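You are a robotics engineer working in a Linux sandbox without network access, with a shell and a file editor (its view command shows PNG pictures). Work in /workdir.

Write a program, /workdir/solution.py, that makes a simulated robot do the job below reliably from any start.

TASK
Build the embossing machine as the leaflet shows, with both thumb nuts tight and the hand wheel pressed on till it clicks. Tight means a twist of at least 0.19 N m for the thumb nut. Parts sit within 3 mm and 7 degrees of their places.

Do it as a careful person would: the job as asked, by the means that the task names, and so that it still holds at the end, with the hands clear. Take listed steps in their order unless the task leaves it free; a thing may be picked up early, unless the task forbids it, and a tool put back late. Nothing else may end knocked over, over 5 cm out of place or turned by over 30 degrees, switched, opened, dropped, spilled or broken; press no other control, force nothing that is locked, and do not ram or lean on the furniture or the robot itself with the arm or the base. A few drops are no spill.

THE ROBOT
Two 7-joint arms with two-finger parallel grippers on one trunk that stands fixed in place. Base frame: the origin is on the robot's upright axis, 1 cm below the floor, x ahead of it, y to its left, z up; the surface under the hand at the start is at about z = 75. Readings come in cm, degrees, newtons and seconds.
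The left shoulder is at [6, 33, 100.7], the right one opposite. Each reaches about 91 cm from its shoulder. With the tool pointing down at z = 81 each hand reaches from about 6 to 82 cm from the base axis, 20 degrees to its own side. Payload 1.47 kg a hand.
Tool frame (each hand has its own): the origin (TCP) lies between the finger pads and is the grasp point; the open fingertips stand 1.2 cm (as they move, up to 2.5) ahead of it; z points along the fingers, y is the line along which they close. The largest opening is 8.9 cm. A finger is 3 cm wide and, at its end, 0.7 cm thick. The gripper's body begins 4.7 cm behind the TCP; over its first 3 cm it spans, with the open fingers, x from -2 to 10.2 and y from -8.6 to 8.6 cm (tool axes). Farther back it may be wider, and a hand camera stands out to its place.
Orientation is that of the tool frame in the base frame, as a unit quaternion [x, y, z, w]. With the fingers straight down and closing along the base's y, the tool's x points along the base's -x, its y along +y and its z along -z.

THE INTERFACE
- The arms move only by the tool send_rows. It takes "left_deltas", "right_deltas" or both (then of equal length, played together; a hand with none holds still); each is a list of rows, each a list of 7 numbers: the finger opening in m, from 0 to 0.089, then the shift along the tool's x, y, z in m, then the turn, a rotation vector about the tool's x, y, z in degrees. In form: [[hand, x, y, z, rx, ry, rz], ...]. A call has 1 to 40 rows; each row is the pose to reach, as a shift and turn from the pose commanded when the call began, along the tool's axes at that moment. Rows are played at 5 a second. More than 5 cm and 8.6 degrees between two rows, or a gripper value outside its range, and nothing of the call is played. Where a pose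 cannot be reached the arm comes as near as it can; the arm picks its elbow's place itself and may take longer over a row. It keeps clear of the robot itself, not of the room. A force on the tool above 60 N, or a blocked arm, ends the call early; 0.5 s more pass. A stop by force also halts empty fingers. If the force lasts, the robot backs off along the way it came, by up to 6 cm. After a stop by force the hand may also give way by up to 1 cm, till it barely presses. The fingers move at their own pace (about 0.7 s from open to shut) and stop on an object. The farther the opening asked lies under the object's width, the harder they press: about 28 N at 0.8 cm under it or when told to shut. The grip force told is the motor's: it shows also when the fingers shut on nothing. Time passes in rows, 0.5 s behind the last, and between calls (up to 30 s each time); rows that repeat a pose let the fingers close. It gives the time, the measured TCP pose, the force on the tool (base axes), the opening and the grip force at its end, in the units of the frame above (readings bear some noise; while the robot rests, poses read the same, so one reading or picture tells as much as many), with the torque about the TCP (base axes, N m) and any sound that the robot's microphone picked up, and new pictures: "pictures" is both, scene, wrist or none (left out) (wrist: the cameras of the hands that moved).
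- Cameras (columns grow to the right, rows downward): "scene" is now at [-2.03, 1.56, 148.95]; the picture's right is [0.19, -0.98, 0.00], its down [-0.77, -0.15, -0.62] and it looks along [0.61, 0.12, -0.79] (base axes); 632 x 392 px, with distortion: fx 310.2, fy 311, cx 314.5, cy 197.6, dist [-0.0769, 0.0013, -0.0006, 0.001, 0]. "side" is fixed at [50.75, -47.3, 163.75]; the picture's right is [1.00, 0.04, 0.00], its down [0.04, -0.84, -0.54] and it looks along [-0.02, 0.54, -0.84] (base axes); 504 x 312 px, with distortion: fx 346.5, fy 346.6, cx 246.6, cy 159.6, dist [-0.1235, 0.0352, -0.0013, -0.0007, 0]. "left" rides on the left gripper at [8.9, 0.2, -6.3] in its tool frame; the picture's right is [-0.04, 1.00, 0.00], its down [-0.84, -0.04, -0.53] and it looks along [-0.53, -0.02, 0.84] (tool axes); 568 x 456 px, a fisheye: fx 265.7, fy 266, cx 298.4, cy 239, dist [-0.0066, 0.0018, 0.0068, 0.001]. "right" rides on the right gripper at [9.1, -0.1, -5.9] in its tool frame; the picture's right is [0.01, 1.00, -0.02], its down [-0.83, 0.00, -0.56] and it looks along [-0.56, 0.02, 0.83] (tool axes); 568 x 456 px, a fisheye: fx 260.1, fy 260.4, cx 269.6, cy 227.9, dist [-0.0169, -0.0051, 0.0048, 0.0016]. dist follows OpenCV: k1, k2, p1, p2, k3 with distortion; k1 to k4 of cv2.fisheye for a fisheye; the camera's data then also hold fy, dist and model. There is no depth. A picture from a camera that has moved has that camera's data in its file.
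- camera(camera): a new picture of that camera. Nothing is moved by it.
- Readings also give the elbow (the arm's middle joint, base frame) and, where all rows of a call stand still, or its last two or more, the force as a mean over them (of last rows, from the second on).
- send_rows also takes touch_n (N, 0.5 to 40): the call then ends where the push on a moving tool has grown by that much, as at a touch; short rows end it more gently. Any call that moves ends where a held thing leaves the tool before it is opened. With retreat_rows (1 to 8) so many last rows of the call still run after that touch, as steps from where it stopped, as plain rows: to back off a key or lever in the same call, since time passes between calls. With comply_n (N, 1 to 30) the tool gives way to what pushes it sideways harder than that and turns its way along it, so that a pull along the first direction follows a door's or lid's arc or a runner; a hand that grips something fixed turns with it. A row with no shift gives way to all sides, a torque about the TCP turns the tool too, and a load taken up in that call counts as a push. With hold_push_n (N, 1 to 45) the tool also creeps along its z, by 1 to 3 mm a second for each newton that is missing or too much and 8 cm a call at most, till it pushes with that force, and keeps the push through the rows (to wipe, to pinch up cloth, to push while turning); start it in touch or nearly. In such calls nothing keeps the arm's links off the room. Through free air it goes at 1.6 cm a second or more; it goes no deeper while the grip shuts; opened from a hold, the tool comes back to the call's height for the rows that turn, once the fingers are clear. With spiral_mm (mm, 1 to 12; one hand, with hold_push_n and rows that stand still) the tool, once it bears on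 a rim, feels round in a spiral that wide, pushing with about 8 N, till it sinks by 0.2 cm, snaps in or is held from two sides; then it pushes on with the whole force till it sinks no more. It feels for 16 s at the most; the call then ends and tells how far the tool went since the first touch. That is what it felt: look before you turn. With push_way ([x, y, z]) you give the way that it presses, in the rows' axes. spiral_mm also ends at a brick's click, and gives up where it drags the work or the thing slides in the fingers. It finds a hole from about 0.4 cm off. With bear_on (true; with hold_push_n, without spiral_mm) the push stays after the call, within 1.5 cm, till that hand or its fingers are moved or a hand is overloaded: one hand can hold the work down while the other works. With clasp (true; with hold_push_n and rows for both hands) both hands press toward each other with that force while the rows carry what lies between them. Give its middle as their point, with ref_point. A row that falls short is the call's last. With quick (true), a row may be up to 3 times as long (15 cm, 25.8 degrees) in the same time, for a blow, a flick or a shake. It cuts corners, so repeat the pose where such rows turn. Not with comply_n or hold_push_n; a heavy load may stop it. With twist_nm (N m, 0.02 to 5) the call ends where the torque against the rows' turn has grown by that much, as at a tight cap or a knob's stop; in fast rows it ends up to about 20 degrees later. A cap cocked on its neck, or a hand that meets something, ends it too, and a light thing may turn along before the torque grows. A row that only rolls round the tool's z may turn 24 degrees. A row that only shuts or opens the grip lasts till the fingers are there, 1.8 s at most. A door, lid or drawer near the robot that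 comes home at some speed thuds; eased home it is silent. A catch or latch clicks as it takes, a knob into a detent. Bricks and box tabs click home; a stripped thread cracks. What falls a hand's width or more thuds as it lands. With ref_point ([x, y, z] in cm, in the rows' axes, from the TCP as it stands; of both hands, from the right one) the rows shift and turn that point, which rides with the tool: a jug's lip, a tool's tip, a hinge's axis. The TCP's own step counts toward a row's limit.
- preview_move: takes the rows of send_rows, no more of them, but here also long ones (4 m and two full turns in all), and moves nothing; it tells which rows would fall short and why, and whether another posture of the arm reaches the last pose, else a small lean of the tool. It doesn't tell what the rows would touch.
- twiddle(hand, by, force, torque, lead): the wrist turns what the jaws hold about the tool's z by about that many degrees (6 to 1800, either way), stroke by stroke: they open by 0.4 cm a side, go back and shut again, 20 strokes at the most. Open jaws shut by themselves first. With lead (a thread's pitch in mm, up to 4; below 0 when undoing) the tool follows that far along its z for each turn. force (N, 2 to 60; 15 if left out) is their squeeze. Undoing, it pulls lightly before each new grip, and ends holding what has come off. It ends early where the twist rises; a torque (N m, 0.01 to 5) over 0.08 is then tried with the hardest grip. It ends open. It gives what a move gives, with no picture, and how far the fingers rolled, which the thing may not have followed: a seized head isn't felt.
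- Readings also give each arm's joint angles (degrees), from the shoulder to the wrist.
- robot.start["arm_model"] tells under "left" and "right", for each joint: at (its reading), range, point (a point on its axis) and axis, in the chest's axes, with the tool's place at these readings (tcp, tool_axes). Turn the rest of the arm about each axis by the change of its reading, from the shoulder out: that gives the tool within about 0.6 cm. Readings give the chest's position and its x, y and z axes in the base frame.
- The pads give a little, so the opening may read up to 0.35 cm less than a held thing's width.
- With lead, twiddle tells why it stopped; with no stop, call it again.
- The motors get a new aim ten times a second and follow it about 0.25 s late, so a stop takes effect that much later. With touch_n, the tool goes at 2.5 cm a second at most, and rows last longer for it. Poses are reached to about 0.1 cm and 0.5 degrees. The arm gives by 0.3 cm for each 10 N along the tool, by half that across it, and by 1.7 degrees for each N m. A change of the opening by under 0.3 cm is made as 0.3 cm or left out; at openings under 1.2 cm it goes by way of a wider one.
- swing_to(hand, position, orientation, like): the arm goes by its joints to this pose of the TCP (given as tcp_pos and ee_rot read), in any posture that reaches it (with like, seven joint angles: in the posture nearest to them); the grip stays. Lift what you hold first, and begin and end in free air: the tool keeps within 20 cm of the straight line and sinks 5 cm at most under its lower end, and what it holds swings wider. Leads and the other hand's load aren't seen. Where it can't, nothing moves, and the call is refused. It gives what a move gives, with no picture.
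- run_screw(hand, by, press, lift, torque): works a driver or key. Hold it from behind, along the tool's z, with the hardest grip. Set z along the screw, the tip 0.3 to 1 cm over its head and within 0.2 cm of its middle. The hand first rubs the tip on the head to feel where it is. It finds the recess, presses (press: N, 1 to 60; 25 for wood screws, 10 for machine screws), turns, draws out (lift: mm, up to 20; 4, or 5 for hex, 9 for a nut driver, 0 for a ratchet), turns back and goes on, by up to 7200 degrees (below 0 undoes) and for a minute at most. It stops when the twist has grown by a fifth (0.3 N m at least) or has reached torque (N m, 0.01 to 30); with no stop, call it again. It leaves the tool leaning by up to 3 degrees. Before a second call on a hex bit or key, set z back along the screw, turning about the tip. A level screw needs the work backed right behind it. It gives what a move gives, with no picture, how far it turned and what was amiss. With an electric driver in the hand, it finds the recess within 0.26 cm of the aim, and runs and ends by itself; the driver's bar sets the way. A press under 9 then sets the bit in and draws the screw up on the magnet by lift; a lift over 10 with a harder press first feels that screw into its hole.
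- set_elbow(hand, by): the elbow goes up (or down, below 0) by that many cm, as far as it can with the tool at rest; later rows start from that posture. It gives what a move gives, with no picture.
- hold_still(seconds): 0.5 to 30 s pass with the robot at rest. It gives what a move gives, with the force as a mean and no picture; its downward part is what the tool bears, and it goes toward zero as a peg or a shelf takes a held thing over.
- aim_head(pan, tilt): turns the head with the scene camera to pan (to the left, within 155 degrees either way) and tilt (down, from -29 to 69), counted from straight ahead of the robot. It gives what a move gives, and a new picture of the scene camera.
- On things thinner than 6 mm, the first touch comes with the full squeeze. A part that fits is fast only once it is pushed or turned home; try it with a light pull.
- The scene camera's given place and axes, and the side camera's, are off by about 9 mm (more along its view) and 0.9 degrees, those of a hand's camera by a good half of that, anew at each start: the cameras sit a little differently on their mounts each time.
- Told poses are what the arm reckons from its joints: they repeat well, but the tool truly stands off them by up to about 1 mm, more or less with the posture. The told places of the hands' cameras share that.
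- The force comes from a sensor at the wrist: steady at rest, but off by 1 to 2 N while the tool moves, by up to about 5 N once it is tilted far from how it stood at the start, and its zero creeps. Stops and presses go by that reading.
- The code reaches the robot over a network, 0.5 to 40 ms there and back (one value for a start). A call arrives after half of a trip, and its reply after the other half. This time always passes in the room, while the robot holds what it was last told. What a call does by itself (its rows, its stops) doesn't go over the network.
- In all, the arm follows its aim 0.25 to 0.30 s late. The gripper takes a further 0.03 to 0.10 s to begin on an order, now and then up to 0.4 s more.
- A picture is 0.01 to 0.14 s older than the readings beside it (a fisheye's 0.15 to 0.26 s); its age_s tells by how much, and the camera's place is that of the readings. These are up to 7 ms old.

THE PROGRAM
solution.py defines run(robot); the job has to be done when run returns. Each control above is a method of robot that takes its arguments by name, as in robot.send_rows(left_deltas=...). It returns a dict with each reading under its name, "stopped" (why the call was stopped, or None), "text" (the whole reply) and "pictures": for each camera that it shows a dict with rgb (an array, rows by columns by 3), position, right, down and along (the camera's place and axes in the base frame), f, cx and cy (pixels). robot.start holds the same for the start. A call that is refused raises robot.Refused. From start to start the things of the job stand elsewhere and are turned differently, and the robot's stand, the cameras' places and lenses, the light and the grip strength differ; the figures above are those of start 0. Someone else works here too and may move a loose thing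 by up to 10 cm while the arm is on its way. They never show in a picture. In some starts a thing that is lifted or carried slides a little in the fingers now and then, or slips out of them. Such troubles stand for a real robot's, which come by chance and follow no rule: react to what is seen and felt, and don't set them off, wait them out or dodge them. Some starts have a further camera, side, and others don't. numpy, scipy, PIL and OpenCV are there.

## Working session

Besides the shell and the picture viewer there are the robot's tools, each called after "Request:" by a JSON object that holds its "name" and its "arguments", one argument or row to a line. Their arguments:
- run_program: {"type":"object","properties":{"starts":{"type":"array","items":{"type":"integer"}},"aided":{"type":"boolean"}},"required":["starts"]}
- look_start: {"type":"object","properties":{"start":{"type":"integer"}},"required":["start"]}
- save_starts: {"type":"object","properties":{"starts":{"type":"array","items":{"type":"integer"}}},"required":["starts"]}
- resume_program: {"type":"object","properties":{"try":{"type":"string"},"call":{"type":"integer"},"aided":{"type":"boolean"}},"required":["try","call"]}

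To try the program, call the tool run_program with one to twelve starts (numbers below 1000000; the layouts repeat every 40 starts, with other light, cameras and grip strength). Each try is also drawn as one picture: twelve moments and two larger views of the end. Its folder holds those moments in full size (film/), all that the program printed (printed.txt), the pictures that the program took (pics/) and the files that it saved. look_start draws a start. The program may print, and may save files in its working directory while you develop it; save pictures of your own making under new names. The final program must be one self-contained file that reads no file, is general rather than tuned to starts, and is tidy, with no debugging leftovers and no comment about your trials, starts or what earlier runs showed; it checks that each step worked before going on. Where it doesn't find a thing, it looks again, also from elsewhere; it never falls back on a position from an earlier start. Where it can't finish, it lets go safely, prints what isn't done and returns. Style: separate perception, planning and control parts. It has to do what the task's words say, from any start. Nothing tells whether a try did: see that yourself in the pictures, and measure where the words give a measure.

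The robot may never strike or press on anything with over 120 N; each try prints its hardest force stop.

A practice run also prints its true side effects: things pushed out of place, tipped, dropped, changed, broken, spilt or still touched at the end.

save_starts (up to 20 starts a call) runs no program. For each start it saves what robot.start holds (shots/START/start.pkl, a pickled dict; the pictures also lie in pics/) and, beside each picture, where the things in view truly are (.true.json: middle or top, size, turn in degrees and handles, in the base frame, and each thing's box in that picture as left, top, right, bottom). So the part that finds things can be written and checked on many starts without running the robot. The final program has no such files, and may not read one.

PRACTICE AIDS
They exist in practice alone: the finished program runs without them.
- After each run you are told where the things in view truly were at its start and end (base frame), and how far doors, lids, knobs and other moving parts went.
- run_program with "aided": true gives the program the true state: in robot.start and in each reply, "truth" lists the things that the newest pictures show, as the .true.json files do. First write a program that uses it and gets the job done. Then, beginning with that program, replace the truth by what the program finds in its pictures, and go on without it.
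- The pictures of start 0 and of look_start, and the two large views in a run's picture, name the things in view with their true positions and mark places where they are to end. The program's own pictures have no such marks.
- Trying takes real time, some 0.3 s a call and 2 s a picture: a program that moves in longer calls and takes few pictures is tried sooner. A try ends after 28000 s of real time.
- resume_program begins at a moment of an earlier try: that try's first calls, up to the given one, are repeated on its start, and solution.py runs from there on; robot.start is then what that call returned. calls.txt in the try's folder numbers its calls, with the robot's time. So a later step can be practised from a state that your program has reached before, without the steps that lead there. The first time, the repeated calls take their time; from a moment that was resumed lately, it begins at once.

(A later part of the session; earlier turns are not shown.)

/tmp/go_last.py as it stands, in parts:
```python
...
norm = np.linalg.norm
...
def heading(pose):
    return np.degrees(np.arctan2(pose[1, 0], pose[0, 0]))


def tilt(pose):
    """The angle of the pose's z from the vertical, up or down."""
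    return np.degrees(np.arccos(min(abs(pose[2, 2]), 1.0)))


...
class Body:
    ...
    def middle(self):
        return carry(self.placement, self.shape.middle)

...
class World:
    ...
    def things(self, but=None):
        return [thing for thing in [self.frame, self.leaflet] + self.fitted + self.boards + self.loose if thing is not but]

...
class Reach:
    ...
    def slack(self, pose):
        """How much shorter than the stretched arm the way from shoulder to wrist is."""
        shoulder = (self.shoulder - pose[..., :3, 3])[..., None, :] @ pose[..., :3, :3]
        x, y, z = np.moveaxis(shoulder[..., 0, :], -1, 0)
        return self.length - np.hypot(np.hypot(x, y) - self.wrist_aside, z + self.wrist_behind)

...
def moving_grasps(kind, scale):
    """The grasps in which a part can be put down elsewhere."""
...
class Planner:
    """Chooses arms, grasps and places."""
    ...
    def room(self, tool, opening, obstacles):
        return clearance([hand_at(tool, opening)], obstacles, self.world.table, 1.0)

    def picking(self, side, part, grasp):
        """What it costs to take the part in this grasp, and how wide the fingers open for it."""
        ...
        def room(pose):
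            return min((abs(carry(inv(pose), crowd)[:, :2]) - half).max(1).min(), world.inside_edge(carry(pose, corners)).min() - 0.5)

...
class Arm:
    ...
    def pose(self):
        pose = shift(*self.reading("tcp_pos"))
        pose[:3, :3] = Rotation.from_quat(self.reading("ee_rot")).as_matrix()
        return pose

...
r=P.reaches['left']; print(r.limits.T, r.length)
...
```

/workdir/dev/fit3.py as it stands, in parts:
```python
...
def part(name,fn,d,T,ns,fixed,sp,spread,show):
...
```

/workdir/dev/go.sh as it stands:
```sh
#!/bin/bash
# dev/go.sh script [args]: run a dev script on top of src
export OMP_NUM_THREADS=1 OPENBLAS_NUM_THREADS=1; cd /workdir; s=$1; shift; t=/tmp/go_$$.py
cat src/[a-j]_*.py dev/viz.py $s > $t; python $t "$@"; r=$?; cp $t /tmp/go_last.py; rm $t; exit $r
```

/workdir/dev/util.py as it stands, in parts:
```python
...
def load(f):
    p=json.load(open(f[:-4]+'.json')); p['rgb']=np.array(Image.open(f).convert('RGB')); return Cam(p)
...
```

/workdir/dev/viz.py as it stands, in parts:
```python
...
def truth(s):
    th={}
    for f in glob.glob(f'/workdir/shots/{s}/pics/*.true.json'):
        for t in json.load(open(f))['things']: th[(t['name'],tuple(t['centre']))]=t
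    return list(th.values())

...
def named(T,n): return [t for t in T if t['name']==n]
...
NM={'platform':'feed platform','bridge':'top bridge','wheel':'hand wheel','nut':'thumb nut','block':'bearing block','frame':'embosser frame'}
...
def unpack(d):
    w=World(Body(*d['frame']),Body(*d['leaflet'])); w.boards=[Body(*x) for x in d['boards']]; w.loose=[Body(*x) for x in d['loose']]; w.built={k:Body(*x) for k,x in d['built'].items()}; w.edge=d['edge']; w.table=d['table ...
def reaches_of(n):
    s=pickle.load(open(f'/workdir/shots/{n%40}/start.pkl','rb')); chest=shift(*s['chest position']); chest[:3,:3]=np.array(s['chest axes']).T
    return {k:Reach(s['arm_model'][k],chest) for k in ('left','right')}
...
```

```bash
cd /workdir && cat src/c_vision.py dev/viz.py
```

```text
# =====================================================================================================
# Perception: pictures, and the matching of shapes against them
# =====================================================================================================

class View:
    """One picture, with its lens and its camera's place."""

    def __init__(self, picture, tool=None, opening=None, mount_error=None):
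        self.rgb = np.asarray(picture["rgb"], np.float32)
        self.focal = np.array([picture["f"], picture.get("fy", picture["f"])])
        self.centre = np.array([picture["cx"], picture["cy"]])
        self.fisheye = picture.get("model") == "fisheye"
        self.lens = np.asarray(picture.get("dist", np.zeros(5)), float)
        self.told = shift(*picture["position"])
        axes = np.array([picture["right"], picture["down"], picture["along"]], float).T
        self.told[:3, :3] = Rotation.from_matrix(axes).as_matrix()
        self.tool = tool
        self.hand = None if tool is None else Body("hand", tool, shape=hand_shape(round(opening, 1), False))
        self.pads = None if tool is None else Body("pads", tool, shape=pads_shape(round(opening, 2)))
        self.correct(np.eye(4) if mount_error is None else mount_error)
        self.smooth = cv2.GaussianBlur(self.rgb, (0, 0), 0.6)
        self.usable = self._usable_pixels()
        self._edge_maps = {}

    def correct(self, mount_error):
        self.mount_error, self.pose = mount_error, self.told @ mount_error
        self.eye = self.pose[:3, 3]

    def _usable_pixels(self):
        """All but the margin, and the black corners of a fisheye's picture."""
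        usable = np.zeros(self.rgb.shape[:2], bool)
        usable[4:-4, 4:-4] = True
        if self.fisheye:
            rows, columns = np.indices(usable.shape)
            radius = np.hypot(columns - self.centre[0], rows - self.centre[1])
            usable &= radius < np.percentile(radius[self.smooth.max(2) > 30], 99.8) - 6
        return usable

    def _bend(self, angle):
        k1, k2, k3, k4 = self.lens[:4].tolist()
        square = angle * angle
        return angle * (1 + square * (k1 + square * (k2 + square * (k3 + square * k4))))

    def pixels_of_local(self, local):
        if self.fisheye:
            aside = np.hypot(local[..., 0], local[..., 1]) + 1e-12
            flat = local[..., :2] * (self._bend(np.arctan2(aside, local[..., 2])) / aside)[..., None]
        else:
            x, y = np.moveaxis(local[..., :2] / np.maximum(local[..., 2:], 1e-3), -1, 0)
            k1, k2, p1, p2, k3 = self.lens
            r2 = np.minimum(x * x + y * y, 3.0)
            radial = 1 + r2 * (k1 + r2 * (k2 + r2 * k3))
            flat = np.stack([x * radial + 2 * p1 * x * y + p2 * (r2 + 2 * x * x),
                             y * radial + 2 * p2 * x * y + p1 * (r2 + 2 * y * y)], -1)
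        return flat * self.focal + self.centre

    def pixels(self, points):
        return self.pixels_of_local((points - self.eye) @ self.pose[:3, :3])

    def rays(self, pixels):
        flat = (np.asarray(pixels, float) - self.centre) / self.focal
        if self.fisheye:
            bent = norm(flat, axis=-1, keepdims=True) + 1e-12
            angle = bent
            for _ in range(8):
                angle = angle + bent - self._bend(angle)
            local = np.concatenate([flat * np.sin(angle) / bent, np.cos(angle)], -1)
        else:
            flat = cv2.undistortPoints(flat.reshape(-1, 1, 2), np.eye(3), self.lens).reshape(flat.shape)
            local = unit(np.concatenate([flat, np.ones_like(flat[..., :1])], -1))
        return local @ self.pose[:3, :3].T

    def on_level(self, pixels, height):
        rays = self.rays(pixels)
        return self.eye + rays * (height - self.eye[2]) / np.minimum(rays[..., 2:], -1e-3)

    def cells(self, pixels):
        """Row and column indices of pixel places, held within the picture."""
        rows, columns = self.usable.shape
        return (np.clip(pixels[..., 1] + 0.5, 0, rows - 1).astype(int),
                np.clip(pixels[..., 0] + 0.5, 0, columns - 1).astype(int))

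    def colours(self, pixels):
        grid = pixels.astype(np.float32).reshape(len(pixels), -1, 2)
        return cv2.remap(self.smooth, grid, None, cv2.INTER_CUBIC).reshape(pixels.shape[:-1] + (3,))

    def tint(self, pixels, colour):
        """How strongly the pixels have that colour, on a logarithmic scale."""
        red, green, blue = np.log(self.smooth[self.cells(pixels)] + 10).T
        return {"purple": 3 * (0.65 * blue + 0.35 * red - green), "brass": (red + green) / 2 - blue,
                "white": np.minimum(2.5 * blue - 1.5 * red, 4 * green - 3 * blue), "dark": -np.maximum(green, blue)}[colour]

    def screens(self, others=()):
        return list(others) + ([self.hand] if self.hand else [])

    def shows(self, points, screens=()):
        """Whether points lie in the picture, and behind none of the screens."""
        seen = self.usable[self.cells(self.pixels(points))]
        for screen in screens:
            toward = unit(points - self.eye)
            passing = norm(np.cross(toward, screen.middle - self.eye), axis=1) < screen.radius
            index = np.flatnonzero(seen & passing)
            if len(index):
                seen[index] = ~screen.blocks(points[index] - 0.15 * toward[index], self.eye)
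        return seen

    def outline(self, body, screens=()):
        """Indices, pixels and pixel normals of the body's edge points that this view shows."""
        placement = body.placement
        index = body.shape.edges_seen(carry(inv(placement), self.eye))
        screens = screens if body.kind == "pads" else self.screens(screens)
        index = index[self.shows(carry(placement, body.shape.points[index]), screens)]
        pixels = self.pixels(carry(placement, body.shape.points[index]))
        ahead = self.pixels(carry(placement, body.shape.points[index] + 0.01 * body.shape.tangents[index]))
        return index, pixels, unit(ahead - pixels)[:, ::-1] * (1, -1)

    def edge_maps(self, spread):
        """Edge strength, up to 100, for eight directions, spread over so many pixels; a crossing edge counts against."""
        if spread not in self._edge_maps:
            soft = cv2.GaussianBlur(self.rgb, (0, 0), 1.0)
            dx, dy = (cv2.Sobel(soft, cv2.CV_32F, a, 1 - a, scale=0.125) for a in (1, 0))
            double = np.stack([(dx * dx - dy * dy).sum(2), 2 * (dx * dy).sum(2)], -1)
            energy = norm(double, axis=2)
            floor = (1.2 + 0.025 * soft.mean(2)) ** 2 + 0.7 * cv2.GaussianBlur(energy, (0, 0), 1.5)
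            double *= (self.usable / (energy + floor))[..., None]
            maps = []
            for angle in np.arange(8) * np.pi / 4:
                strength = np.clip(1.5 * double @ np.float32([np.cos(angle), np.sin(angle)]), 0, 1) ** 2
                wide = cv2.dilate(cv2.blur(strength, (2, 2)), np.ones((2 * spread - 1,) * 2, np.uint8))
                maps.append(cv2.GaussianBlur(wide, (0, 0), 0.5 * spread))
            self._edge_maps[spread] = (100 * np.stack(maps) - 40 * np.roll(maps, 4, axis=0)).astype(np.int8)
        return self._edge_maps[spread]

    def nearest_edges(self, pixels, normals, reach):
        """For each pixel, how far along its normal a like-directed edge lies, and how clear that is (0 to 1)."""
        steps = np.arange(-reach - 1, reach + 1.01, 0.5)
        along = normals[:, ::-1] * (1, -1)
        patch = self.colours(pixels[:, None, None] + steps[:, None, None] * normals[:, None, None]
                             + np.array([-1.5, 0, 1.5])[:, None] * along[:, None, None])
        profile = patch.mean(2)
        slope = norm(profile[:, 2:] - profile[:, :-2], axis=2)
        skew = norm(patch[:, 2:-2, 2] - patch[:, 2:-2, 0], axis=2) / 3
        before, peak, after = slope[:, :-2], slope[:, 1:-1], slope[:, 2:]
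        floor = 1.5 + 0.02 * profile[:, 2:-2].mean(2)
        merit = np.sqrt(peak / floor) * np.exp(-0.9 * (steps[2:-2] / reach) ** 2)
        merit *= (peak >= before) & (peak > after) & (peak > floor) & (skew < 0.6 * peak)
        best = np.arange(len(pixels)), merit.argmax(1)
        fraction = 0.5 * (before - after)[best] / np.minimum((before - 2 * peak + after)[best], -1e-6)
        clearness = np.clip((peak / floor)[best] / 3, 0, 1) * (merit[best] > 0)
        return steps[2:-2][best[1]] + 0.5 * np.clip(fraction, -1, 1), clearness


def edge_equations(sightings, values, free, reach, screens):
    """For all edge points: how they move with the free parameters, how far off they lie, and how clear that is."""
    nudged = [sightings(values + 1e-3 * np.eye(len(values))[k]) for k in free]
    slopes, misses, weights = [np.zeros((0, len(free)))], [[]], [[]]
    for n, (view, body) in enumerate(sightings(values)):
        index, pixels, normals = view.outline(body, screens)
        if len(index):
            miss, clearness = view.nearest_edges(pixels, normals, reach)
            moved = np.array([carry(other[n][1].placement, other[n][1].shape.points[index]) for other in nudged])
            slopes.append(((view.pixels(moved) - pixels) * normals).sum(2).T / 1e-3)
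            misses.append(miss)
            weights.append(clearness)
    return np.vstack(slopes), np.concatenate(misses), np.concatenate(weights)


def fit_edges(sightings, spreads, reaches, screens=(), first_guess=0.0):
    """Finds the parameters under which modelled edges lie best on the edges in the pictures.

    sightings(parameters) lists (view, body). The parameters are expected within their spreads of zero.
    Returns them, with the share of the edge points that found their edge.
    """
    spreads = np.asarray(spreads, float)
    free = np.flatnonzero(spreads)
    values, support = np.zeros(len(spreads)) + first_guess, 0.0
    for reach in reaches:
        slopes, misses, weights = edge_equations(sightings, values, free, reach, screens)
        stiffness, change = 2 / spreads[free] ** 2, np.zeros(len(free))
        for tolerance in np.maximum(0.6, reach * np.array([0.6, 0.4, 0.3, 0.2, 0.2])):
            trust = weights / (1 + ((misses - slopes @ change) / tolerance) ** 2) ** 2
            change = np.linalg.solve(slopes.T * trust @ slopes + np.diag(stiffness),
                                     slopes.T * trust @ misses - stiffness * values[free])
        values[free] += change
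        support = weights[abs(misses - slopes @ change) < 1.0].sum() / max(len(misses), 20)
    return values, support


def refine(body, views, spreads, reaches=(5, 3, 2, 2), screens=(), axes=np.eye(3)):
    """The body moved onto its edges in the views, and the share of its edges found.

    The spreads tell how far it may shift along the axes and turn about them, round its middle.
    """
    pivot = shift(*body.middle)
    pivot[:3, :3] = axes
    local = inv(pivot) @ body.pose

    def moved(step):
        return body.at(pivot @ from_step(step) @ local)

    step, support = fit_edges(lambda step: list(itertools.product(views, [moved(step)])), spreads, reaches, screens)
    return moved(step), support


def contrast(body, views, screens=()):
    """How clearly, up to 1, the body's colour ends at its outline."""
    if body.kind not in COLOURS:
        return 1.0
    steps = []
    for view in views:
        _, pixels, normals = view.outline(body, screens)
        if len(pixels):
            sides = [pixels + 2.2 * normals, pixels - 2.2 * normals]
            hits = [body.blocks(view.eye + 300 * view.rays(side), view.eye).astype(int) for side in sides]
            step = (hits[0] - hits[1]) * np.subtract(*(view.tint(side, COLOURS[body.kind]) for side in sides))
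            steps += np.clip(step[hits[0] != hits[1]] / 0.25, -1, 1).tolist()
    return max(sum(steps), 0.0) / max(len(steps), 15)


def mark_contrast(body, views):
    """How clearly, up to 1, a nut's hole is darker than its top, or a roller's gear than its other end."""
    points = carry(body.placement, DARK_MARKS[body.kind])
    tints = [view.tint(view.pixels(points), "dark") for view in views if view.shows(points, view.screens()).all()]
    return np.mean([np.clip((tint[:8].mean() - np.sort(tint[8:])[-2]) / 0.2, 0, 1) for tint in tints] or [0.0])


def match_scores(sightings, shifts, pitch, screens=()):
    """How well the edges of bodies match their views, for shifts that lie a pitch apart in the bodies' axes."""
    scores, count = np.zeros(len(shifts)), 0
    for view, body in sightings:
        index, _, normals = view.outline(body, screens)
        if len(index) < 8:
            continue
        keep = np.unique(np.linspace(0, len(index) - 1, 70).astype(int))
        spread = int(np.clip(round(0.6 * pitch * view.focal[0] / norm(body.middle - view.eye)), 1, 6))
        directions = np.round(np.arctan2(normals[keep, 1], normals[keep, 0]) * 8 / np.pi).astype(int) % 8
        seen_from = inv(view.pose) @ body.pose
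        local = carry(seen_from, body.scale * body.shape.points[index[keep]]).astype(np.float32)
        cells = view.cells(view.pixels_of_local(local + (shifts @ seen_from[:3, :3].T).astype(np.float32)[:, None]))
        scores += view.edge_maps(spread)[(directions, *cells)].sum(1) / 100
        count += len(keep)
    return scores / max(count, 30)


def sweep(bodies, views, shifts, pitch, screens=()):
    """Each of the bodies at the shift where it matches best, with its score, the best first."""
    found = []
    for body in bodies:
        scores = match_scores([(view, body) for view in views], shifts @ body.pose[:3, :3], pitch, screens)
        found.append((body.at(shift(*shifts[scores.argmax()]) @ body.pose), scores.max()))
    return ranked(found)


def ranked(fits):
    return sorted(fits, key=lambda fit: -fit[1])


def best_few(fits, count=3):
    return [body for body, _ in ranked(fits)[:count]]


def grid(extent, pitch, heights=(0.0,)):
    line = pitch * np.arange(-round(extent / pitch), round(extent / pitch) + 1)
    return box(line, line, heights)


import json,glob,pickle,time,sys
from PIL import Image
np.set_printoptions(precision=3,suppress=True,linewidth=170)
def loadpic(f):
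    p=json.load(open(f[:-4]+'.json')); p['rgb']=np.array(Image.open(f).convert('RGB')); return p
def tile(ims,cols):
    h=max(i.shape[0] for i in ims);w=max(i.shape[1] for i in ims)
    W=np.zeros((h*((len(ims)+cols-1)//cols),w*cols,3),np.uint8)
    for k,i in enumerate(ims): W[h*(k//cols):h*(k//cols)+i.shape[0],w*(k%cols):w*(k%cols)+i.shape[1]]=i
    return W
def save(a,f='/workdir/dev/m.png'): Image.fromarray(a).save(f)
def draw(v,bodies,size=450,screens=(),gamma=1.3,focus=None,half=None,dots=True):
    outs=[v.outline(b,screens)[1] for b in bodies]
    if isinstance(focus,str): c=np.array(v.rgb.shape[1::-1])/2; h=c[0]
    elif focus is not None: c=v.pixels(np.asarray(focus,float)); h=half
    else:
        P=outs[0] if len(outs[0]) else np.array([[0,0],[568,456.]]); c=(P.min(0)+P.max(0))/2; h=half or np.ptp(P,axis=0).max()/2+10
    k=size/(2*h); sg=-1 if v.fisheye else 1
    M=np.array([[sg*k,0,size/2-sg*k*c[0]],[0,sg*k,size/2-sg*k*c[1]]])
    im=cv2.warpAffine((255*(v.rgb/255)**(1/gamma)).astype(np.uint8),M,(size,size),flags=cv2.INTER_CUBIC)
    for n,P in enumerate(outs if dots else []):
        for p in P@M[:,:2].T+M[:,2]:
            if k>1.5: cv2.circle(im,(int(p[0]*16),int(p[1]*16)),14,[(0,255,0),(255,0,0),(0,255,255),(255,255,0)][n%4],-1,cv2.LINE_AA,4)
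            elif 0<=p[0]<size-1 and 0<=p[1]<size-1: im[int(p[1]+.5),int(p[0]+.5)]=[(0,255,0),(255,0,0),(0,255,255),(255,255,0)][n%4]
    return im
def truth(s):
    th={}
    for f in glob.glob(f'/workdir/shots/{s}/pics/*.true.json'):
        for t in json.load(open(f))['things']: th[(t['name'],tuple(t['centre']))]=t
    return list(th.values())

def records(run):
    out=[]
    with open(f'/workdir/runs/{run}/views.pkl','rb') as f:
        while True:
            try: out.append(pickle.load(f))
            except EOFError: break
    return out
def mkview(r,err='rec'):
    p=dict(r['picture']); p['rgb']=cv2.imdecode(p['rgb'],1)
    v=View(p,r['tool'],r['opening'],r['err'] if isinstance(err,str) else err); v.tag=r['tag']; return v
def raw(r):
    im=cv2.imdecode(r['picture']['rgb'],1)
    return np.ascontiguousarray(im[::-1,::-1]) if r['tool'] is not None else im
def alltruth(R):
    T={}
    for r in R:
        for t in r['truth'] or []: T[(t['name'],tuple(t['centre']))]=t
    return list(T.values())
def named(T,n): return [t for t in T if t['name']==n]
SETS=[r.split('/')[-1] for r in sorted(glob.glob('/workdir/runs/01[01]_*'))]
def dataset(run):
    R=records(run); T=alltruth(R); have={t['name'] for t in T}; T+=[t for t in truth(int(run.split('start')[1])%40) if t['name'] not in have]
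    E,F,s=pickle.load(open('/workdir/dev/cal5.pkl','rb'))[run]
    V=[mkview(r,None if r['tool'] is None else E[r['tag']=='right']) for r in R]
    return V,T,Body('frame',F,s)
def tbody(t,kind,s=1.): return Body(kind,shift(*t['centre'][:2],t['foot_top_z'][0])@turn('z',t['yaw']),s)
NM={'platform':'feed platform','bridge':'top bridge','wheel':'hand wheel','nut':'thumb nut','block':'bearing block','frame':'embosser frame'}
def pack(w):
    b=lambda x:(x.kind,x.pose,x.scale)
    return dict(frame=b(w.frame),leaflet=b(w.leaflet),boards=[b(x) for x in w.boards],loose=[b(x) for x in w.loose],built={k:b(x) for k,x in w.built.items()},edge=w.edge,table=w.table)
def unpack(d):
    w=World(Body(*d['frame']),Body(*d['leaflet'])); w.boards=[Body(*x) for x in d['boards']]; w.loose=[Body(*x) for x in d['loose']]; w.built={k:Body(*x) for k,x in d['built'].items()}; w.edge=d['edge']; w.table=d['table']; return w
def reaches_of(n):
    s=pickle.load(open(f'/workdir/shots/{n%40}/start.pkl','rb')); chest=shift(*s['chest position']); chest[:3,:3]=np.array(s['chest axes']).T
    return {k:Reach(s['arm_model'][k],chest) for k in ('left','right')}
def topview(w,P,g=None,k=4):
    im=np.full((100*k//2+60,130*k,3),255,np.uint8); px=lambda p:(int((65-p[1])*k),int((98-p[0])*k))
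    for b in w.things()+([w.frame.at(g)] if g is not None else []):
        for s in b.shape.solids:
            c=cv2.convexHull(np.array([px(p) for p in carry(b.placement,s)])); cv2.polylines(im,[c],True,(255,0,0) if g is not None and b.pose is g else (0,0,0),1)
    p,n=w.edge; t=np.array([-n[1],n[0],0]); cv2.line(im,px(p-70*t),px(p+70*t),(0,150,0),1)
    for r in P.reaches.values():
        for h,col in((3,(0,0,255)),(16,(0,200,255))):
            R=max(d for d in np.arange(50,80,.25) if r.slack(shift(r.shoulder[0]+d,r.shoulder[1],w.table+h)@TOOL_DOWN)>.8); cv2.circle(im,px(r.shoulder),int(R*k),col,1)
    return im
```

```bash
cd /workdir && ls shots | wc -l && cat > /tmp/a.py <<'E'
for t in truth(1): print(t)
for n in range(40):
    T=truth(n); print(n,len(T),end='; ')
E
dev/go.sh /tmp/a.py; cat dev/t6.py; ls runs; ls dev/worlds
```

```text
40
{'name': 'long roller', 'centre': [62.3, 38.9, 76.5], 'size': [2.7, 2.7, 14.0], 'yaw': -1.0, 'tilt': 90, 'foot_top_z': [75.0, 78.0], 'box': [345, 256, 424, 279]}
{'name': 'short roller', 'centre': [68.4, 39.5, 76.5], 'size': [2.7, 2.7, 12.6], 'yaw': -1.0, 'tilt': 90, 'foot_top_z': [75.0, 78.0], 'box': [346, 280, 414, 302]}
{'name': 'top bridge', 'centre': [77.5, 30.9, 75.9], 'size': [12.4, 5.1, 2.3], 'yaw': 67.0, 'tilt': 7, 'foot_top_z': [74.0, 77.8], 'box': [298, 295, 362, 332]}
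{'name': 'bearing block', 'centre': [66.1, -6.3, 75.5], 'size': [1.3, 1.7, 1.8], 'yaw': -49.0, 'tilt': 0, 'foot_top_z': [74.6, 76.4], 'box': [141, 260, 153, 271]}
{'name': 'bearing block', 'centre': [67.0, -12.9, 75.5], 'size': [1.3, 1.7, 1.8], 'yaw': 29.0, 'tilt': 0, 'foot_top_z': [74.6, 76.4], 'box': [119, 260, 130, 272]}
{'name': 'bearing block', 'centre': [65.7, -16.2, 75.5], 'size': [1.3, 1.7, 1.8], 'yaw': 151.0, 'tilt': 0, 'foot_top_z': [74.6, 76.4], 'box': [106, 254, 117, 266]}
{'name': 'bearing block', 'centre': [68.6, -20.0, 75.5], 'size': [1.3, 1.7, 1.8], 'yaw': -23.0, 'tilt': 0, 'foot_top_z': [74.6, 76.4], 'box': [100, 263, 110, 274]}
{'name': 'feed platform', 'centre': [81.3, -9.9, 76.4], 'size': [7.5, 4.7, 3.7], 'yaw': 70.0, 'tilt': 0, 'foot_top_z': [74.6, 78.3], 'box': [136, 297, 152, 323]}
{'name': 'feed platform', 'centre': [77.9, -19.2, 76.4], 'size': [7.5, 4.7, 3.7], 'yaw': -26.0, 'tilt': 0, 'foot_top_z': [74.6, 78.3], 'box': [107, 280, 133, 317]}
{'name': 'thumb nut', 'centre': [70.1, -16.8, 75.3], 'size': [2.5, 2.5, 1.4], 'yaw': -66.0, 'tilt': 0, 'foot_top_z': [74.6, 76.0], 'box': [111, 269, 123, 281]}
{'name': 'thumb nut', 'centre': [84.3, -16.4, 75.3], 'size': [2.5, 2.5, 1.4], 'yaw': -97.0, 'tilt': 0, 'foot_top_z': [74.6, 76.0]}
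{'name': 'hand wheel', 'centre': [72.0, -10.1, 77.6], 'size': [4.9, 4.9, 4.2], 'yaw': 91.0, 'tilt': 93, 'foot_top_z': [75.1, 80.1], 'box': [129, 279, 147, 303]}
{'name': 'roller board', 'centre': [69.4, 39.2, 75.1], 'size': [16.8, 20.6, 2.2], 'yaw': -91.0, 'tilt': 0, 'foot_top_z': [74.0, 76.1], 'box': [329, 239, 431, 322]}
{'name': 'embosser frame', 'centre': [71.1, 9.0, 79.5], 'size': [13.5, 16.3, 11.0], 'yaw': -118.0, 'tilt': 0, 'foot_top_z': [74.0, 85.0], 'box': [188, 245, 269, 341]}
0 15; 1 14; 2 16; 3 15; 4 15; 5 16; 6 15; 7 15; 8 14; 9 15; 10 12; 11 15; 12 15; 13 15; 14 15; 15 15; 16 15; 17 13; 18 14; 19 15; 20 15; 21 14; 22 15; 23 15; 24 15; 25 14; 26 13; 27 15; 28 14; 29 15; 30 16; 31 15; 32 15; 33 15; 34 15; 35 15; 36 15; 37 15; 38 14; 39 14; for run in [r for r in SETS if len(sys.argv)<2 or r[9:] in sys.argv[1:]]:
    V,T,F=dataset(run); z=F.pose[2,3]; print(run[9:],end=' '); t0=time.time(); v=V[2]
    f,_=best_fit(best_few(sweep([F],[v],grid(4,.4),.5)),[v],[2,2,0,0,0,1]); v.correct(inv(v.told)@shift(*(F.middle-f.middle))@v.told)
    B,_=find_boards(v,F); l,sup=find_leaflet(v,F); w=World(F,l); w.edge=find_table_edge(v,B+[F])
    w.boards=[refit_board(b,vs,[F]) for b,vs in zip(B,(V[6:9],V[12:15]))]
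    for B,vs,kinds in ((w.boards[0],V[6:9],(('bridge',1),('short roller',2))),(w.boards[1],V[12:15],(('platform',2),('wheel',1),('block',4),('nut',2)))):
        for k,n in kinds:
            fs=find_parts(k,n,vs,B.pose[:3,3],9 if 'roller' in k else 20,w); s=''
            for i,(b,m) in enumerate(fs[:n+1]):
                if k=='short roller':
                    e=shaft_end_merit(b,vs,w.things()); s+=f' ({e:.2f})'
                    if e>.135: b=Body('long roller',b.pose,b.scale); fs[i]=b,m
                d=min(norm(b.middle-t['centre']) for t in named(T,NM.get(k,b.kind))); s+=f' {m:.2f}'+(f'/{d:.1f}' if d<1 else 'x')
            print(f'|{k[:3]}{s}'.replace(' 0.',' .').replace('/0.','/.'),end='',flush=True); w.loose+=[b for b,m in fs[:n]]
    print(f' {time.time()-t0:.0f}s'); pickle.dump(pack(w),open(f'dev/worlds/{run[9:]}.pkl','wb'))
002_start1
004_start0
005_start5
006_start20
007_start20
008_start20
009_start1
009_start15
010_start1
010_start15
011_start0
011_start10
011_start11
011_start12
011_start13
011_start14
011_start17
011_start2
011_start3
011_start4
011_start5
011_start7
012_start17
012_start2
013_start2
014_start2
015_start2
016_start2
017_start2
018_start2
0.pkl
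1.pkl
10.pkl
11.pkl
12.pkl
13.pkl
14.pkl
15.pkl
17.pkl
2.pkl
3.pkl
4.pkl
5.pkl
7.pkl
```

```bash
cd /workdir && (dev/go.sh dev/p1.py 1 11 12 4 7 0 3 > /tmp/p1a.txt 2>&1 &) ; timeout 570 dev/go.sh dev/p1.py 10 14 13 5 2 15 17 > /tmp/p1b.txt 2>&1; cat /tmp/p1a.txt /tmp/p1b.txt
```

```text
1 F [71.  9.] -118 -> [63. 11.] -88 [59.   5.7] ('l', np.float64(0.3)) 1s | lo L0, bl L3, bl[r0] L2, sh L0, bl R7, bl[r0] L2, br L1, nu[r1] L1, nu FAIL, pl[r3] L2, pl R7, wh R1, 8s
11 F [71.  3.] -101 -> [65. -3.] -91 [102.6  18.2] ('r', np.float64(0.9)) 2s | lo L0, bl R3, bl R2, sh L2, bl R3, bl[r1] R2, br L2, nu R0, nu R0, 10 F [72. 10.] -78 -> [63. 12.] -78 [117.9   8.1] ('l', np.float64(0.3)) 1s | lo L0, bl[r0] L2, bl[r0] L2, sh L0, bl[r0] L2, bl[r0] L2, br L0, nu FAIL, nu[r0] L0, pl[r8] L3, pl R6, wh R1, 8s
14 F [65. 22.] -52 -> [56. 13.] -72 [62.4  2.7] ('l', np.float64(0.1)) 1s | lo L0, bl R3, bl R3, sh L0, bl R3, bl FAIL, br L1, nu R3, nu R3, pl L1, pl L7, wh FAIL, 10s
13 F [ 72. -16.] -40 -> [ 59. -11.] -40 [119.1   0. ] ('r', np.float64(0.2)) 0s | lo L0, bl R2, bl R2, Traceback (most recent call last):
  File "/tmp/go_4324.py", line 1904, in <module>
    p=parts[0]
      ~~~~~^^^
IndexError: list index out of range
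```

```bash
cd /workdir && cat > /tmp/a.py <<'E'
for n in range(40):
    T=truth(n); f=named(T,'embosser frame')[0]
    sh={'l':np.array([6,33]),'r':np.array([6,-33])}
    d=lambda t,s:round(norm(np.array(t['centre'][:2])-sh[s]))
    print(n,'F',f['centre'][:2],f['yaw'],d(f,'l'),d(f,'r'),'s',round(f['size'][2]/11.8,2),'| nut',[(d(t,'r'),t['tilt']) for t in named(T,'thumb nut')],'blk',[(d(t,'r'),t['tilt']) if t['tilt'] else d(t,'r') for t in named(T,'bearing block')],'pl',[(d(t,'r'),t['tilt']) if t['tilt'] else d(t,'r') for t in named(T,'feed platform')],'wh',[(d(t,'r'),t['yaw'],t['tilt']) for t in named(T,'hand wheel')],'br',[(d(t,'l'),t['tilt']) for t in named(T,'top bridge')])
E
dev/go.sh /tmp/a.py
```

```text
0 F [62.7, 18.7] -130.0 58 77 s 0.99 | nut [(49, 0), (45, 0)] blk [53, 46, 51, 42] pl [61, 57] wh [(54, 77.0, 93)] br [(53, 0)]
1 F [71.1, 9.0] -118.0 69 77 s 0.93 | nut [(66, 0), (80, 0)] blk [66, 64, 62, 64] pl [79, 73] wh [(70, 91.0, 93)] br [(72, 7)]
2 F [56.6, -12.8] -122.0 68 54 s 1.01 | nut [(49, 0), (42, 0)] blk [43, 36, 49, 45] pl [51, 55] wh [(42, 86.0, 93)] br [(70, 8)]
3 F [73.3, 7.0] -104.0 72 78 s 1.08 | nut [(65, 0), (60, 0)] blk [57, 56, 56, 50] pl [71, 73] wh [(62, 81.0, 93)] br [(65, 0)]
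4 F [56.6, 3.5] -43.0 59 62 s 1.03 | nut [(50, 0), (51, 0)] blk [45, 55, 46, 53] pl [(59, 5), 62] wh [(49, 100.0, 93)] br [(61, 0)]
5 F [54.9, 18.9] -24.0 51 71 s 0.94 | nut [(65, 0), (60, 0)] blk [59, 51, 55, 54] pl [73, (72, 5)] wh [(63, 87.0, 93)] br [(53, 8)]
6 F [60.8, 5.7] -56.0 61 67 s 0.97 | nut [(54, 0), (54, 0)] blk [51, 48, 50, 49] pl [(65, 5), 62] wh [(55, 100.0, 93)] br [(52, 0)]
7 F [54.4, 13.7] -118.0 52 67 s 0.96 | nut [(56, 0), (51, 0)] blk [51, 58, 48, 55] pl [61, (64, 5)] wh [(52, 109.0, 93)] br [(52, 8)]
8 F [67.2, 5.2] -59.0 67 72 s 0.97 | nut [(66, 0), (71, 0)] blk [57, 64, 64, 64] pl [(74, 5), 78] wh [(67, 113.0, 93)] br [(66, 0)]
9 F [64.4, 8.2] -58.0 63 71 s 1.06 | nut [(54, 0), (54, 0)] blk [55, 61, 57, 47] pl [67, 64] wh [(60, 82.0, 93)] br [(56, 0)]Traceback (most recent call last):
  File "/tmp/go_4347.py", line 1893, in <module>
    T=truth(n); f=named(T,'embosser frame')[0]
                  ~~~~~~~~~~~~~~~~~~~~~~~~~^^^
IndexError: list index out of range
```

```bash
cd /workdir && cat /tmp/p1a.txt; cat > /tmp/a.py <<'E'
from collections import Counter
def why(P,side,part,g):
    tool=part.pose@g.hold; ob=P.world.things(but=part); r=P.reaches[side]
    if np.degrees(np.arccos(-tool[2,2]))>62: return 'lean'
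    if r.slack(tool)<.4: return 'slack'
    op=min(g.width+.7,8.9)
    if P.room(tool,op,[])<=.1: return 'table'
    for o in ob:
        if P.room(tool,op,[o])<=.1: return o.kind
    if P.room(tool,op,[part])<=.03: return 'self'
    c=P.picking(side,part,g)
    return 'ok%d'%round(tilt(tool)) if np.isfinite(c[0]) else 'posture' if c[1] else 'way'
for n,kind in ((1,'nut'),(10,'nut'),(14,'block'),(14,'wheel')):
    w=unpack(pickle.load(open(f'dev/worlds/{n}.pkl','rb'))); P=Planner(w,reaches_of(n))
    for p in w.loose:
        if p.kind==kind: print(n,kind,p.middle.round(1),round(tilt(p.pose)),round(heading(p.pose)),dict(Counter(why(P,'right',p,g) for g in moving_grasps(kind,p.scale))))
    print([(p.kind[:3],p.middle.round(1).tolist()) for p in w.loose])
E
dev/go.sh /tmp/a.py
```

```text
1 F [71.  9.] -118 -> [63. 11.] -88 [59.   5.7] ('l', np.float64(0.3)) 1s | lo L0, bl L3, bl[r0] L2, sh L0, bl R7, bl[r0] L2, br L1, nu[r1] L1, nu FAIL, pl[r3] L2, pl R7, wh R1, 8s
11 F [71.  3.] -101 -> [65. -3.] -91 [102.6  18.2] ('r', np.float64(0.9)) 2s | lo L0, bl R3, bl R2, sh L2, bl R3, bl[r1] R2, br L2, nu R0, nu R0, pl[r3][l0] FAIL, pl R7, wh FAIL, 18s
12 F [67. 10.] -99 -> [56.  5.] -99 [22.7  0. ] ('l', np.float64(0.2)) 0s | lo L0, bl R2, bl R3, sh L1, bl L4, bl FAIL, br L0, 1 nut [ 70.  -16.8  75. ] 0 -5 {'block': 32, 'fittings board': 70, 'lean': 480, 'table': 44, 'slack': 104, 'ok30': 6, 'ok15': 22, 'ok0': 12, 'posture': 4, 'wheel': 2}
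1 nut [ 84.2 -16.4  75. ] 0 -3 {'slack': 248, 'lean': 480, 'table': 22, 'fittings board': 18, 'platform': 8}
[('bri', [77.5, 30.8, 75.6]), ('lon', [62.2, 38.8, 76.2]), ('sho', [68.4, 39.3, 76.3]), ('pla', [77.7, -19.2, 76.2]), ('pla', [81.3, -9.9, 76.2]), ('whe', [71.9, -10.0, 77.4]), ('blo', [66.9, -12.9, 75.2]), ('blo', [65.5, -16.2, 75.2]), ('blo', [68.4, -20.0, 75.2]), ('blo', [66.0, -6.3, 75.2]), ('nut', [70.0, -16.8, 75.0]), ('nut', [84.2, -16.4, 75.0])]
10 nut [ 79.7 -17.2  75.6] 0 7 {'slack': 200, 'lean': 480, 'table': 27, 'fittings board': 34, 'platform': 35}
10 nut [ 74.4 -23.   75.6] 0 -6 {'fittings board': 72, 'ok0': 28, 'lean': 480, 'table': 36, 'ok30': 10, 'ok15': 24, 'slack': 120, 'ok45': 1, 'wheel': 4, 'block': 1}
[('bri', [75.2, 36.2, 76.9]), ('sho', [67.2, 34.8, 76.9]), ('lon', [60.5, 34.1, 77.0]), ('pla', [84.0, -21.0, 76.9]), ('pla', [79.7, -9.5, 76.8]), ('whe', [72.8, -12.0, 78.1]), ('blo', [67.3, -18.0, 75.8]), ('blo', [68.3, -26.6, 75.8]), ('blo', [68.3, -8.2, 75.8]), ('blo', [69.6, -22.1, 75.8]), ('nut', [79.7, -17.2, 75.6]), ('nut', [74.4, -23.0, 75.6])]
14 block [64.4 -6.6 75.9] 2 58 {'ok5': 2, 'ok10': 2, 'ok15': 2, 'lean': 210, 'table': 20, 'fittings board': 24, 'ok32': 4, 'ok17': 10, 'ok2': 14, 'ok13': 10, 'slack': 42, 'ok28': 2}
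14 block [68.3 -9.8 75.9] 2 106 {'fittings board': 52, 'lean': 210, 'table': 25, 'ok16': 2, 'ok2': 6, 'ok14': 8, 'wheel': 2, 'ok29': 2, 'posture': 1, 'slack': 32, 'block': 2}
14 block [ 66.8 -12.8  76.1] 0 0 {'ok3': 2, 'ok8': 2, 'ok13': 2, 'lean': 210, 'table': 16, 'fittings board': 15, 'ok45': 3, 'ok30': 10, 'ok15': 20, 'block': 6, 'ok0': 12, 'posture': 6, 'slack': 36, 'wheel': 2}
14 block [55.8  2.9 75.2] 90 32 {'lean': 270, 'table': 24, 'fittings board': 14, 'ok30': 2, 'ok15': 4, 'ok0': 4, 'slack': 24}
[('bri', [65.5, 52.3, 76.9]), ('lon', [49.1, 49.2, 77.2]), ('sho', [55.3, 50.1, 76.9]), ('pla', [71.2, 3.0, 76.8]), ('pla', [77.7, -2.7, 76.9]), ('whe', [64.2, 0.2, 78.2]), ('blo', [64.4, -6.6, 75.9]), ('blo', [68.3, -9.8, 75.9]), ('blo', [66.8, -12.8, 76.1]), ('blo', [55.8, 2.9, 75.2]), ('nut', [70.0, -4.7, 75.7]), ('nut', [73.0, -8.3, 75.7])]
14 wheel [64.2  0.2 78.2] 3 -61 {'ok12': 2, 'ok22': 2, 'ok32': 2, 'ok42': 1, 'fittings board': 1}
[('bri', [65.5, 52.3, 76.9]), ('lon', [49.1, 49.2, 77.2]), ('sho', [55.3, 50.1, 76.9]), ('pla', [71.2, 3.0, 76.8]), ('pla', [77.7, -2.7, 76.9]), ('whe', [64.2, 0.2, 78.2]), ('blo', [64.4, -6.6, 75.9]), ('blo', [68.3, -9.8, 75.9]), ('blo', [66.8, -12.8, 76.1]), ('blo', [55.8, 2.9, 75.2]), ('nut', [70.0, -4.7, 75.7]), ('nut', [73.0, -8.3, 75.7])]
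```

```bash
cd /workdir && cat /tmp/p1a.txt | tail -n +3 | cut -c1-250; cat > /tmp/a.py <<'E'
for n in range(40):
    T=truth(n); f=(named(T,'embosser frame') or [None])[0]
    sh={'l':np.array([6,33]),'r':np.array([6,-33])}
    d=lambda t,s:round(norm(np.array(t['centre'][:2])-sh[s]))
    print(n,*(('F',f['centre'][:2],f['yaw'],d(f,'l'),d(f,'r'),'s',round(f['size'][2]/11.8,2)) if f else ()),'| nut',[(d(t,'r'),t['tilt']) if t['tilt'] else d(t,'r') for t in named(T,'thumb nut')],'blk',[(d(t,'r'),t['tilt']) for t in named(T,'bearing block') if t['tilt']],'pl',[(d(t,'r'),t['tilt']) if t['tilt'] else d(t,'r') for t in named(T,'feed platform')],'wh',[(d(t,'r'),t['yaw']) for t in named(T,'hand wheel')],'br',[(d(t,'l'),t['tilt']) for t in named(T,'top bridge')],[t['name'] for t in T if t['name'] not in list(NM.values())+['long roller','short roller']])
E
dev/go.sh /tmp/a.py | sed 's/\.0\b//g'
```

```text
12 F [67. 10.] -99 -> [56.  5.] -99 [22.7  0. ] ('l', np.float64(0.2)) 0s | lo L0, bl R2, bl R3, sh L1, bl L4, bl FAIL, br L0, nu R1, nu R2, pl R3, pl R1, wh R1, 9s
4 F [57.  3.] -43 -> [55.  2.] -43 [1.2 0. ] ('l', np.float64(0.1)) 0s | lo L0, bl R2, bl R2, sh L0, bl R3, bl[r1] R2, br L0, nu R0, nu R0, pl L1, pl R2, wh R1, 3s
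7 F [54. 14.] -118 -> [52. 12.] -118 [3.9 0. ] ('l', np.float64(0.0)) 0s | lo L0, bl L2, bl R2, sh L0, bl FAIL, bl[r0] L2, br L0, nu R1, nu R1, pl R1, pl R1, wh R1, 8s
0 F [63. 19.] -129 -> [54.  9.] -129 [9.6 0. ] ('l', np.float64(0.1)) 0s | lo L0, bl L2, bl R2, sh L0, bl R2, bl[r0] L2, br L0, nu L1, nu R0, pl R1, pl R1, wh L1, 3s
3 F [73.  7.] -104 -> [58.  1.] -89 [145.8   0.9] ('l', np.float64(0.9)) 1s | lo L0, bl R2, bl R2, sh L0, bl R2, bl[r0] R2, br L0, nu R0, nu R0, pl R3, pl R2, wh R1, 3s
0 F [62.7, 18.7] -130 58 77 s 0.99 | nut [49, 45] blk [] pl [61, 57] wh [(54, 77)] br [(53, 0)] ['roller board', 'fittings board']
1 F [71.1, 9] -118 69 77 s 0.93 | nut [66, 80] blk [] pl [79, 73] wh [(70, 91)] br [(72, 7)] ['roller board']
2 F [56.6, -12.8] -122 68 54 s 1.01 | nut [49, 42] blk [] pl [51, 55] wh [(42, 86)] br [(70, 8)] ['fittings board', 'roller board', 'embosser leaflet']
3 F [73.3, 7] -104 72 78 s 1.08 | nut [65, 60] blk [] pl [71, 73] wh [(62, 81)] br [(65, 0)] ['fittings board', 'roller board']
4 F [56.6, 3.5] -43 59 62 s 1.03 | nut [50, 51] blk [] pl [(59, 5), 62] wh [(49, 100)] br [(61, 0)] ['fittings board', 'roller board']
5 F [54.9, 18.9] -24 51 71 s 0.94 | nut [65, 60] blk [] pl [73, (72, 5)] wh [(63, 87)] br [(53, 8)] ['roller board', 'fittings board', 'embosser leaflet']
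6 F [60.8, 5.7] -56 61 67 s 0.97 | nut [54, 54] blk [] pl [(65, 5), 62] wh [(55, 100)] br [(52, 0)] ['fittings board', 'roller board']
7 F [54.4, 13.7] -118 52 67 s 0.96 | nut [56, 51] blk [] pl [61, (64, 5)] wh [(52, 109)] br [(52, 8)] ['roller board', 'fittings board']
8 F [67.2, 5.2] -59 67 72 s 0.97 | nut [66, 71] blk [] pl [(74, 5), 78] wh [(67, 113)] br [(66, 0)] ['roller board']
9 F [64.4, 8.2] -58 63 71 s 1.06 | nut [54, 54] blk [] pl [67, 64] wh [(60, 82)] br [(56, 0)] ['fittings board', 'roller board']
10 | nut [69, 75] blk [] pl [77, 79] wh [(70, 99)] br [(69, 0)] []
11 F [71.5, 3.3] -101 72 75 s 1.06 | nut [66, 65] blk [] pl [77, 77] wh [(66, 95)] br [(72, 8)] ['fittings board', 'roller board']
12 F [67.4, 10.1] -99 66 75 s 0.94 | nut [59, 57] blk [] pl [69, 73] wh [(62, 101)] br [(56, 0)] ['roller board', 'fittings board']
13 F [71.8, -16] -40 82 68 s 1.02 | nut [49, 44] blk [] pl [57, 60] wh [(48, 83)] br [(73, 0)] ['fittings board', 'roller board']
14 F [65, 22.3] -52 60 81 s 0.97 | nut [70, 71] blk [(61, 90)] pl [74, 78] wh [(67, 118)] br [(63, 13)] ['fittings board', 'roller board']
15 F [69.8, -20.5] -52 83 65 s 0.94 | nut [56, 55] blk [] pl [65, 68] wh [(57, 76)] br [(84, 0)] ['fittings board', 'roller board']
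16 F [64.2, -4.6] -116 69 65 s 1 | nut [53, 44] blk [] pl [59, 58] wh [(50, 82)] br [(68, 8)] ['fittings board', 'roller board']
17 | nut [50, 53] blk [] pl [64, 64] wh [(56, 64)] br [(79, 8)] ['fittings board']
18 F [72.2, 16.5] -93 68 83 s 1.01 | nut [67, 70] blk [] pl [75, 77] wh [(65, 120)] br [(63, 0)] ['roller board']
19 F [61, -2.5] -51 65 63 s 1.05 | nut [44, 46] blk [] pl [58, (60, 5)] wh [(49, 81)] br [(64, 0)] ['roller board', 'fittings board']
20 F [58.2, -6.6] -73 66 58 s 1.04 | nut [46, 42] blk [] pl [54, 54] wh [(45, 73)] br [(62, 0)] ['fittings board', 'roller board']
21 F [63.8, 2.1] -127 66 68 s 0.99 | nut [56, 53] blk [] pl [67, 59] wh [(58, 77)] br [(74, 8)] ['fittings board']
22 F [69.3, 9.5] -108 68 76 s 0.93 | nut [59, 50] blk [] pl [68, 66] wh [(59, 82)] br [(66, 0)] ['fittings board', 'roller board']
23 F [70.3, -0.2] -118 72 72 s 1.08 | nut [60, 55] blk [] pl [71, 70] wh [(62, 80)] br [(76, 0)] ['fittings board', 'roller board']
24 F [64.5, -19.2] -105 78 60 s 1.03 | nut [48, 46] blk [] pl [58, 57] wh [(50, 69)] br [(74, 8)] ['roller board', 'fittings board']
25 F [72, 1.3] -57 73 74 s 1.08 | nut [64, 65] blk [] pl [71, 73] wh [(61, 113)] br [(72, 9)] ['roller board']
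26 | nut [55, 62] blk [] pl [67, 70] wh [(58, 77)] br [(85, 0)] ['fittings board']
27 F [64.6, -1.3] -72 68 67 s 0.99 | nut [44, 50] blk [] pl [57, 57] wh [(47, 95)] br [(65, 0)] ['roller board', 'fittings board']
28 F [69, 4.5] -65 69 73 s 0.97 | nut [62, 56] blk [] pl [68, 68] wh [(60, 95)] br [(70, 0)] ['fittings board', 'roller board']
29 F [62.4, 9.5] -97 61 71 s 0.97 | nut [56, 54] blk [] pl [64, 64] wh [(56, 96)] br [(61, 0)] ['fittings board', 'roller board']
30 F [57.3, -8.6] -138 66 57 s 1.07 | nut [35, 44] blk [] pl [51, 52] wh [(41, 81)] br [(64, 0)] ['roller board', 'fittings board', 'embosser leaflet']
31 F [63.4, -1.7] -73 67 65 s 0.96 | nut [46, 47] blk [] pl [59, (61, 5)] wh [(50, 86)] br [(74, 0)] ['fittings board', 'roller board']
32 F [66.2, 0] -35 69 69 s 1.08 | nut [55, 45] blk [] pl [62, 66] wh [(53, 85)] br [(58, 0)] ['roller board', 'fittings board']
33 F [59.4, -0.2] -113 63 63 s 1.04 | nut [44, 47] blk [] pl [59, 54] wh [(49, 76)] br [(64, 0)] ['fittings board', 'roller board']
34 F [72.4, -3.3] -65 76 73 s 0.97 | nut [57, 62] blk [] pl [66, 69] wh [(57, 104)] br [(73, 0)] ['fittings board', 'roller board']
35 F [62.7, 16.7] -70 59 75 s 1.06 | nut [58, 65] blk [] pl [(75, 5), 71] wh [(64, 94)] br [(64, 0)] ['roller board', 'fittings board']
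36 F [65.8, 12.9] -110 63 75 s 1.03 | nut [60, 63] blk [] pl [71, 71] wh [(61, 112)] br [(66, 0)] ['fittings board', 'roller board']
37 F [62.8, -6.2] -87 69 63 s 1.01 | nut [55, 52] blk [] pl [(67, 5), (67, 5)] wh [(57, 67)] br [(68, 10)] ['fittings board', 'roller board']
38 F [75, -1.2] -82 77 76 s 1.01 | nut [65, 53] blk [] pl [66, 61] wh [(59, 64)] br [(71, 0)] ['fittings board']
39 F [64.6, 23.4] -54 59 81 s 0.99 | nut [72, 69] blk [] pl [75, 80] wh [(67, 117)] br [(65, 0)] ['fittings board']
```

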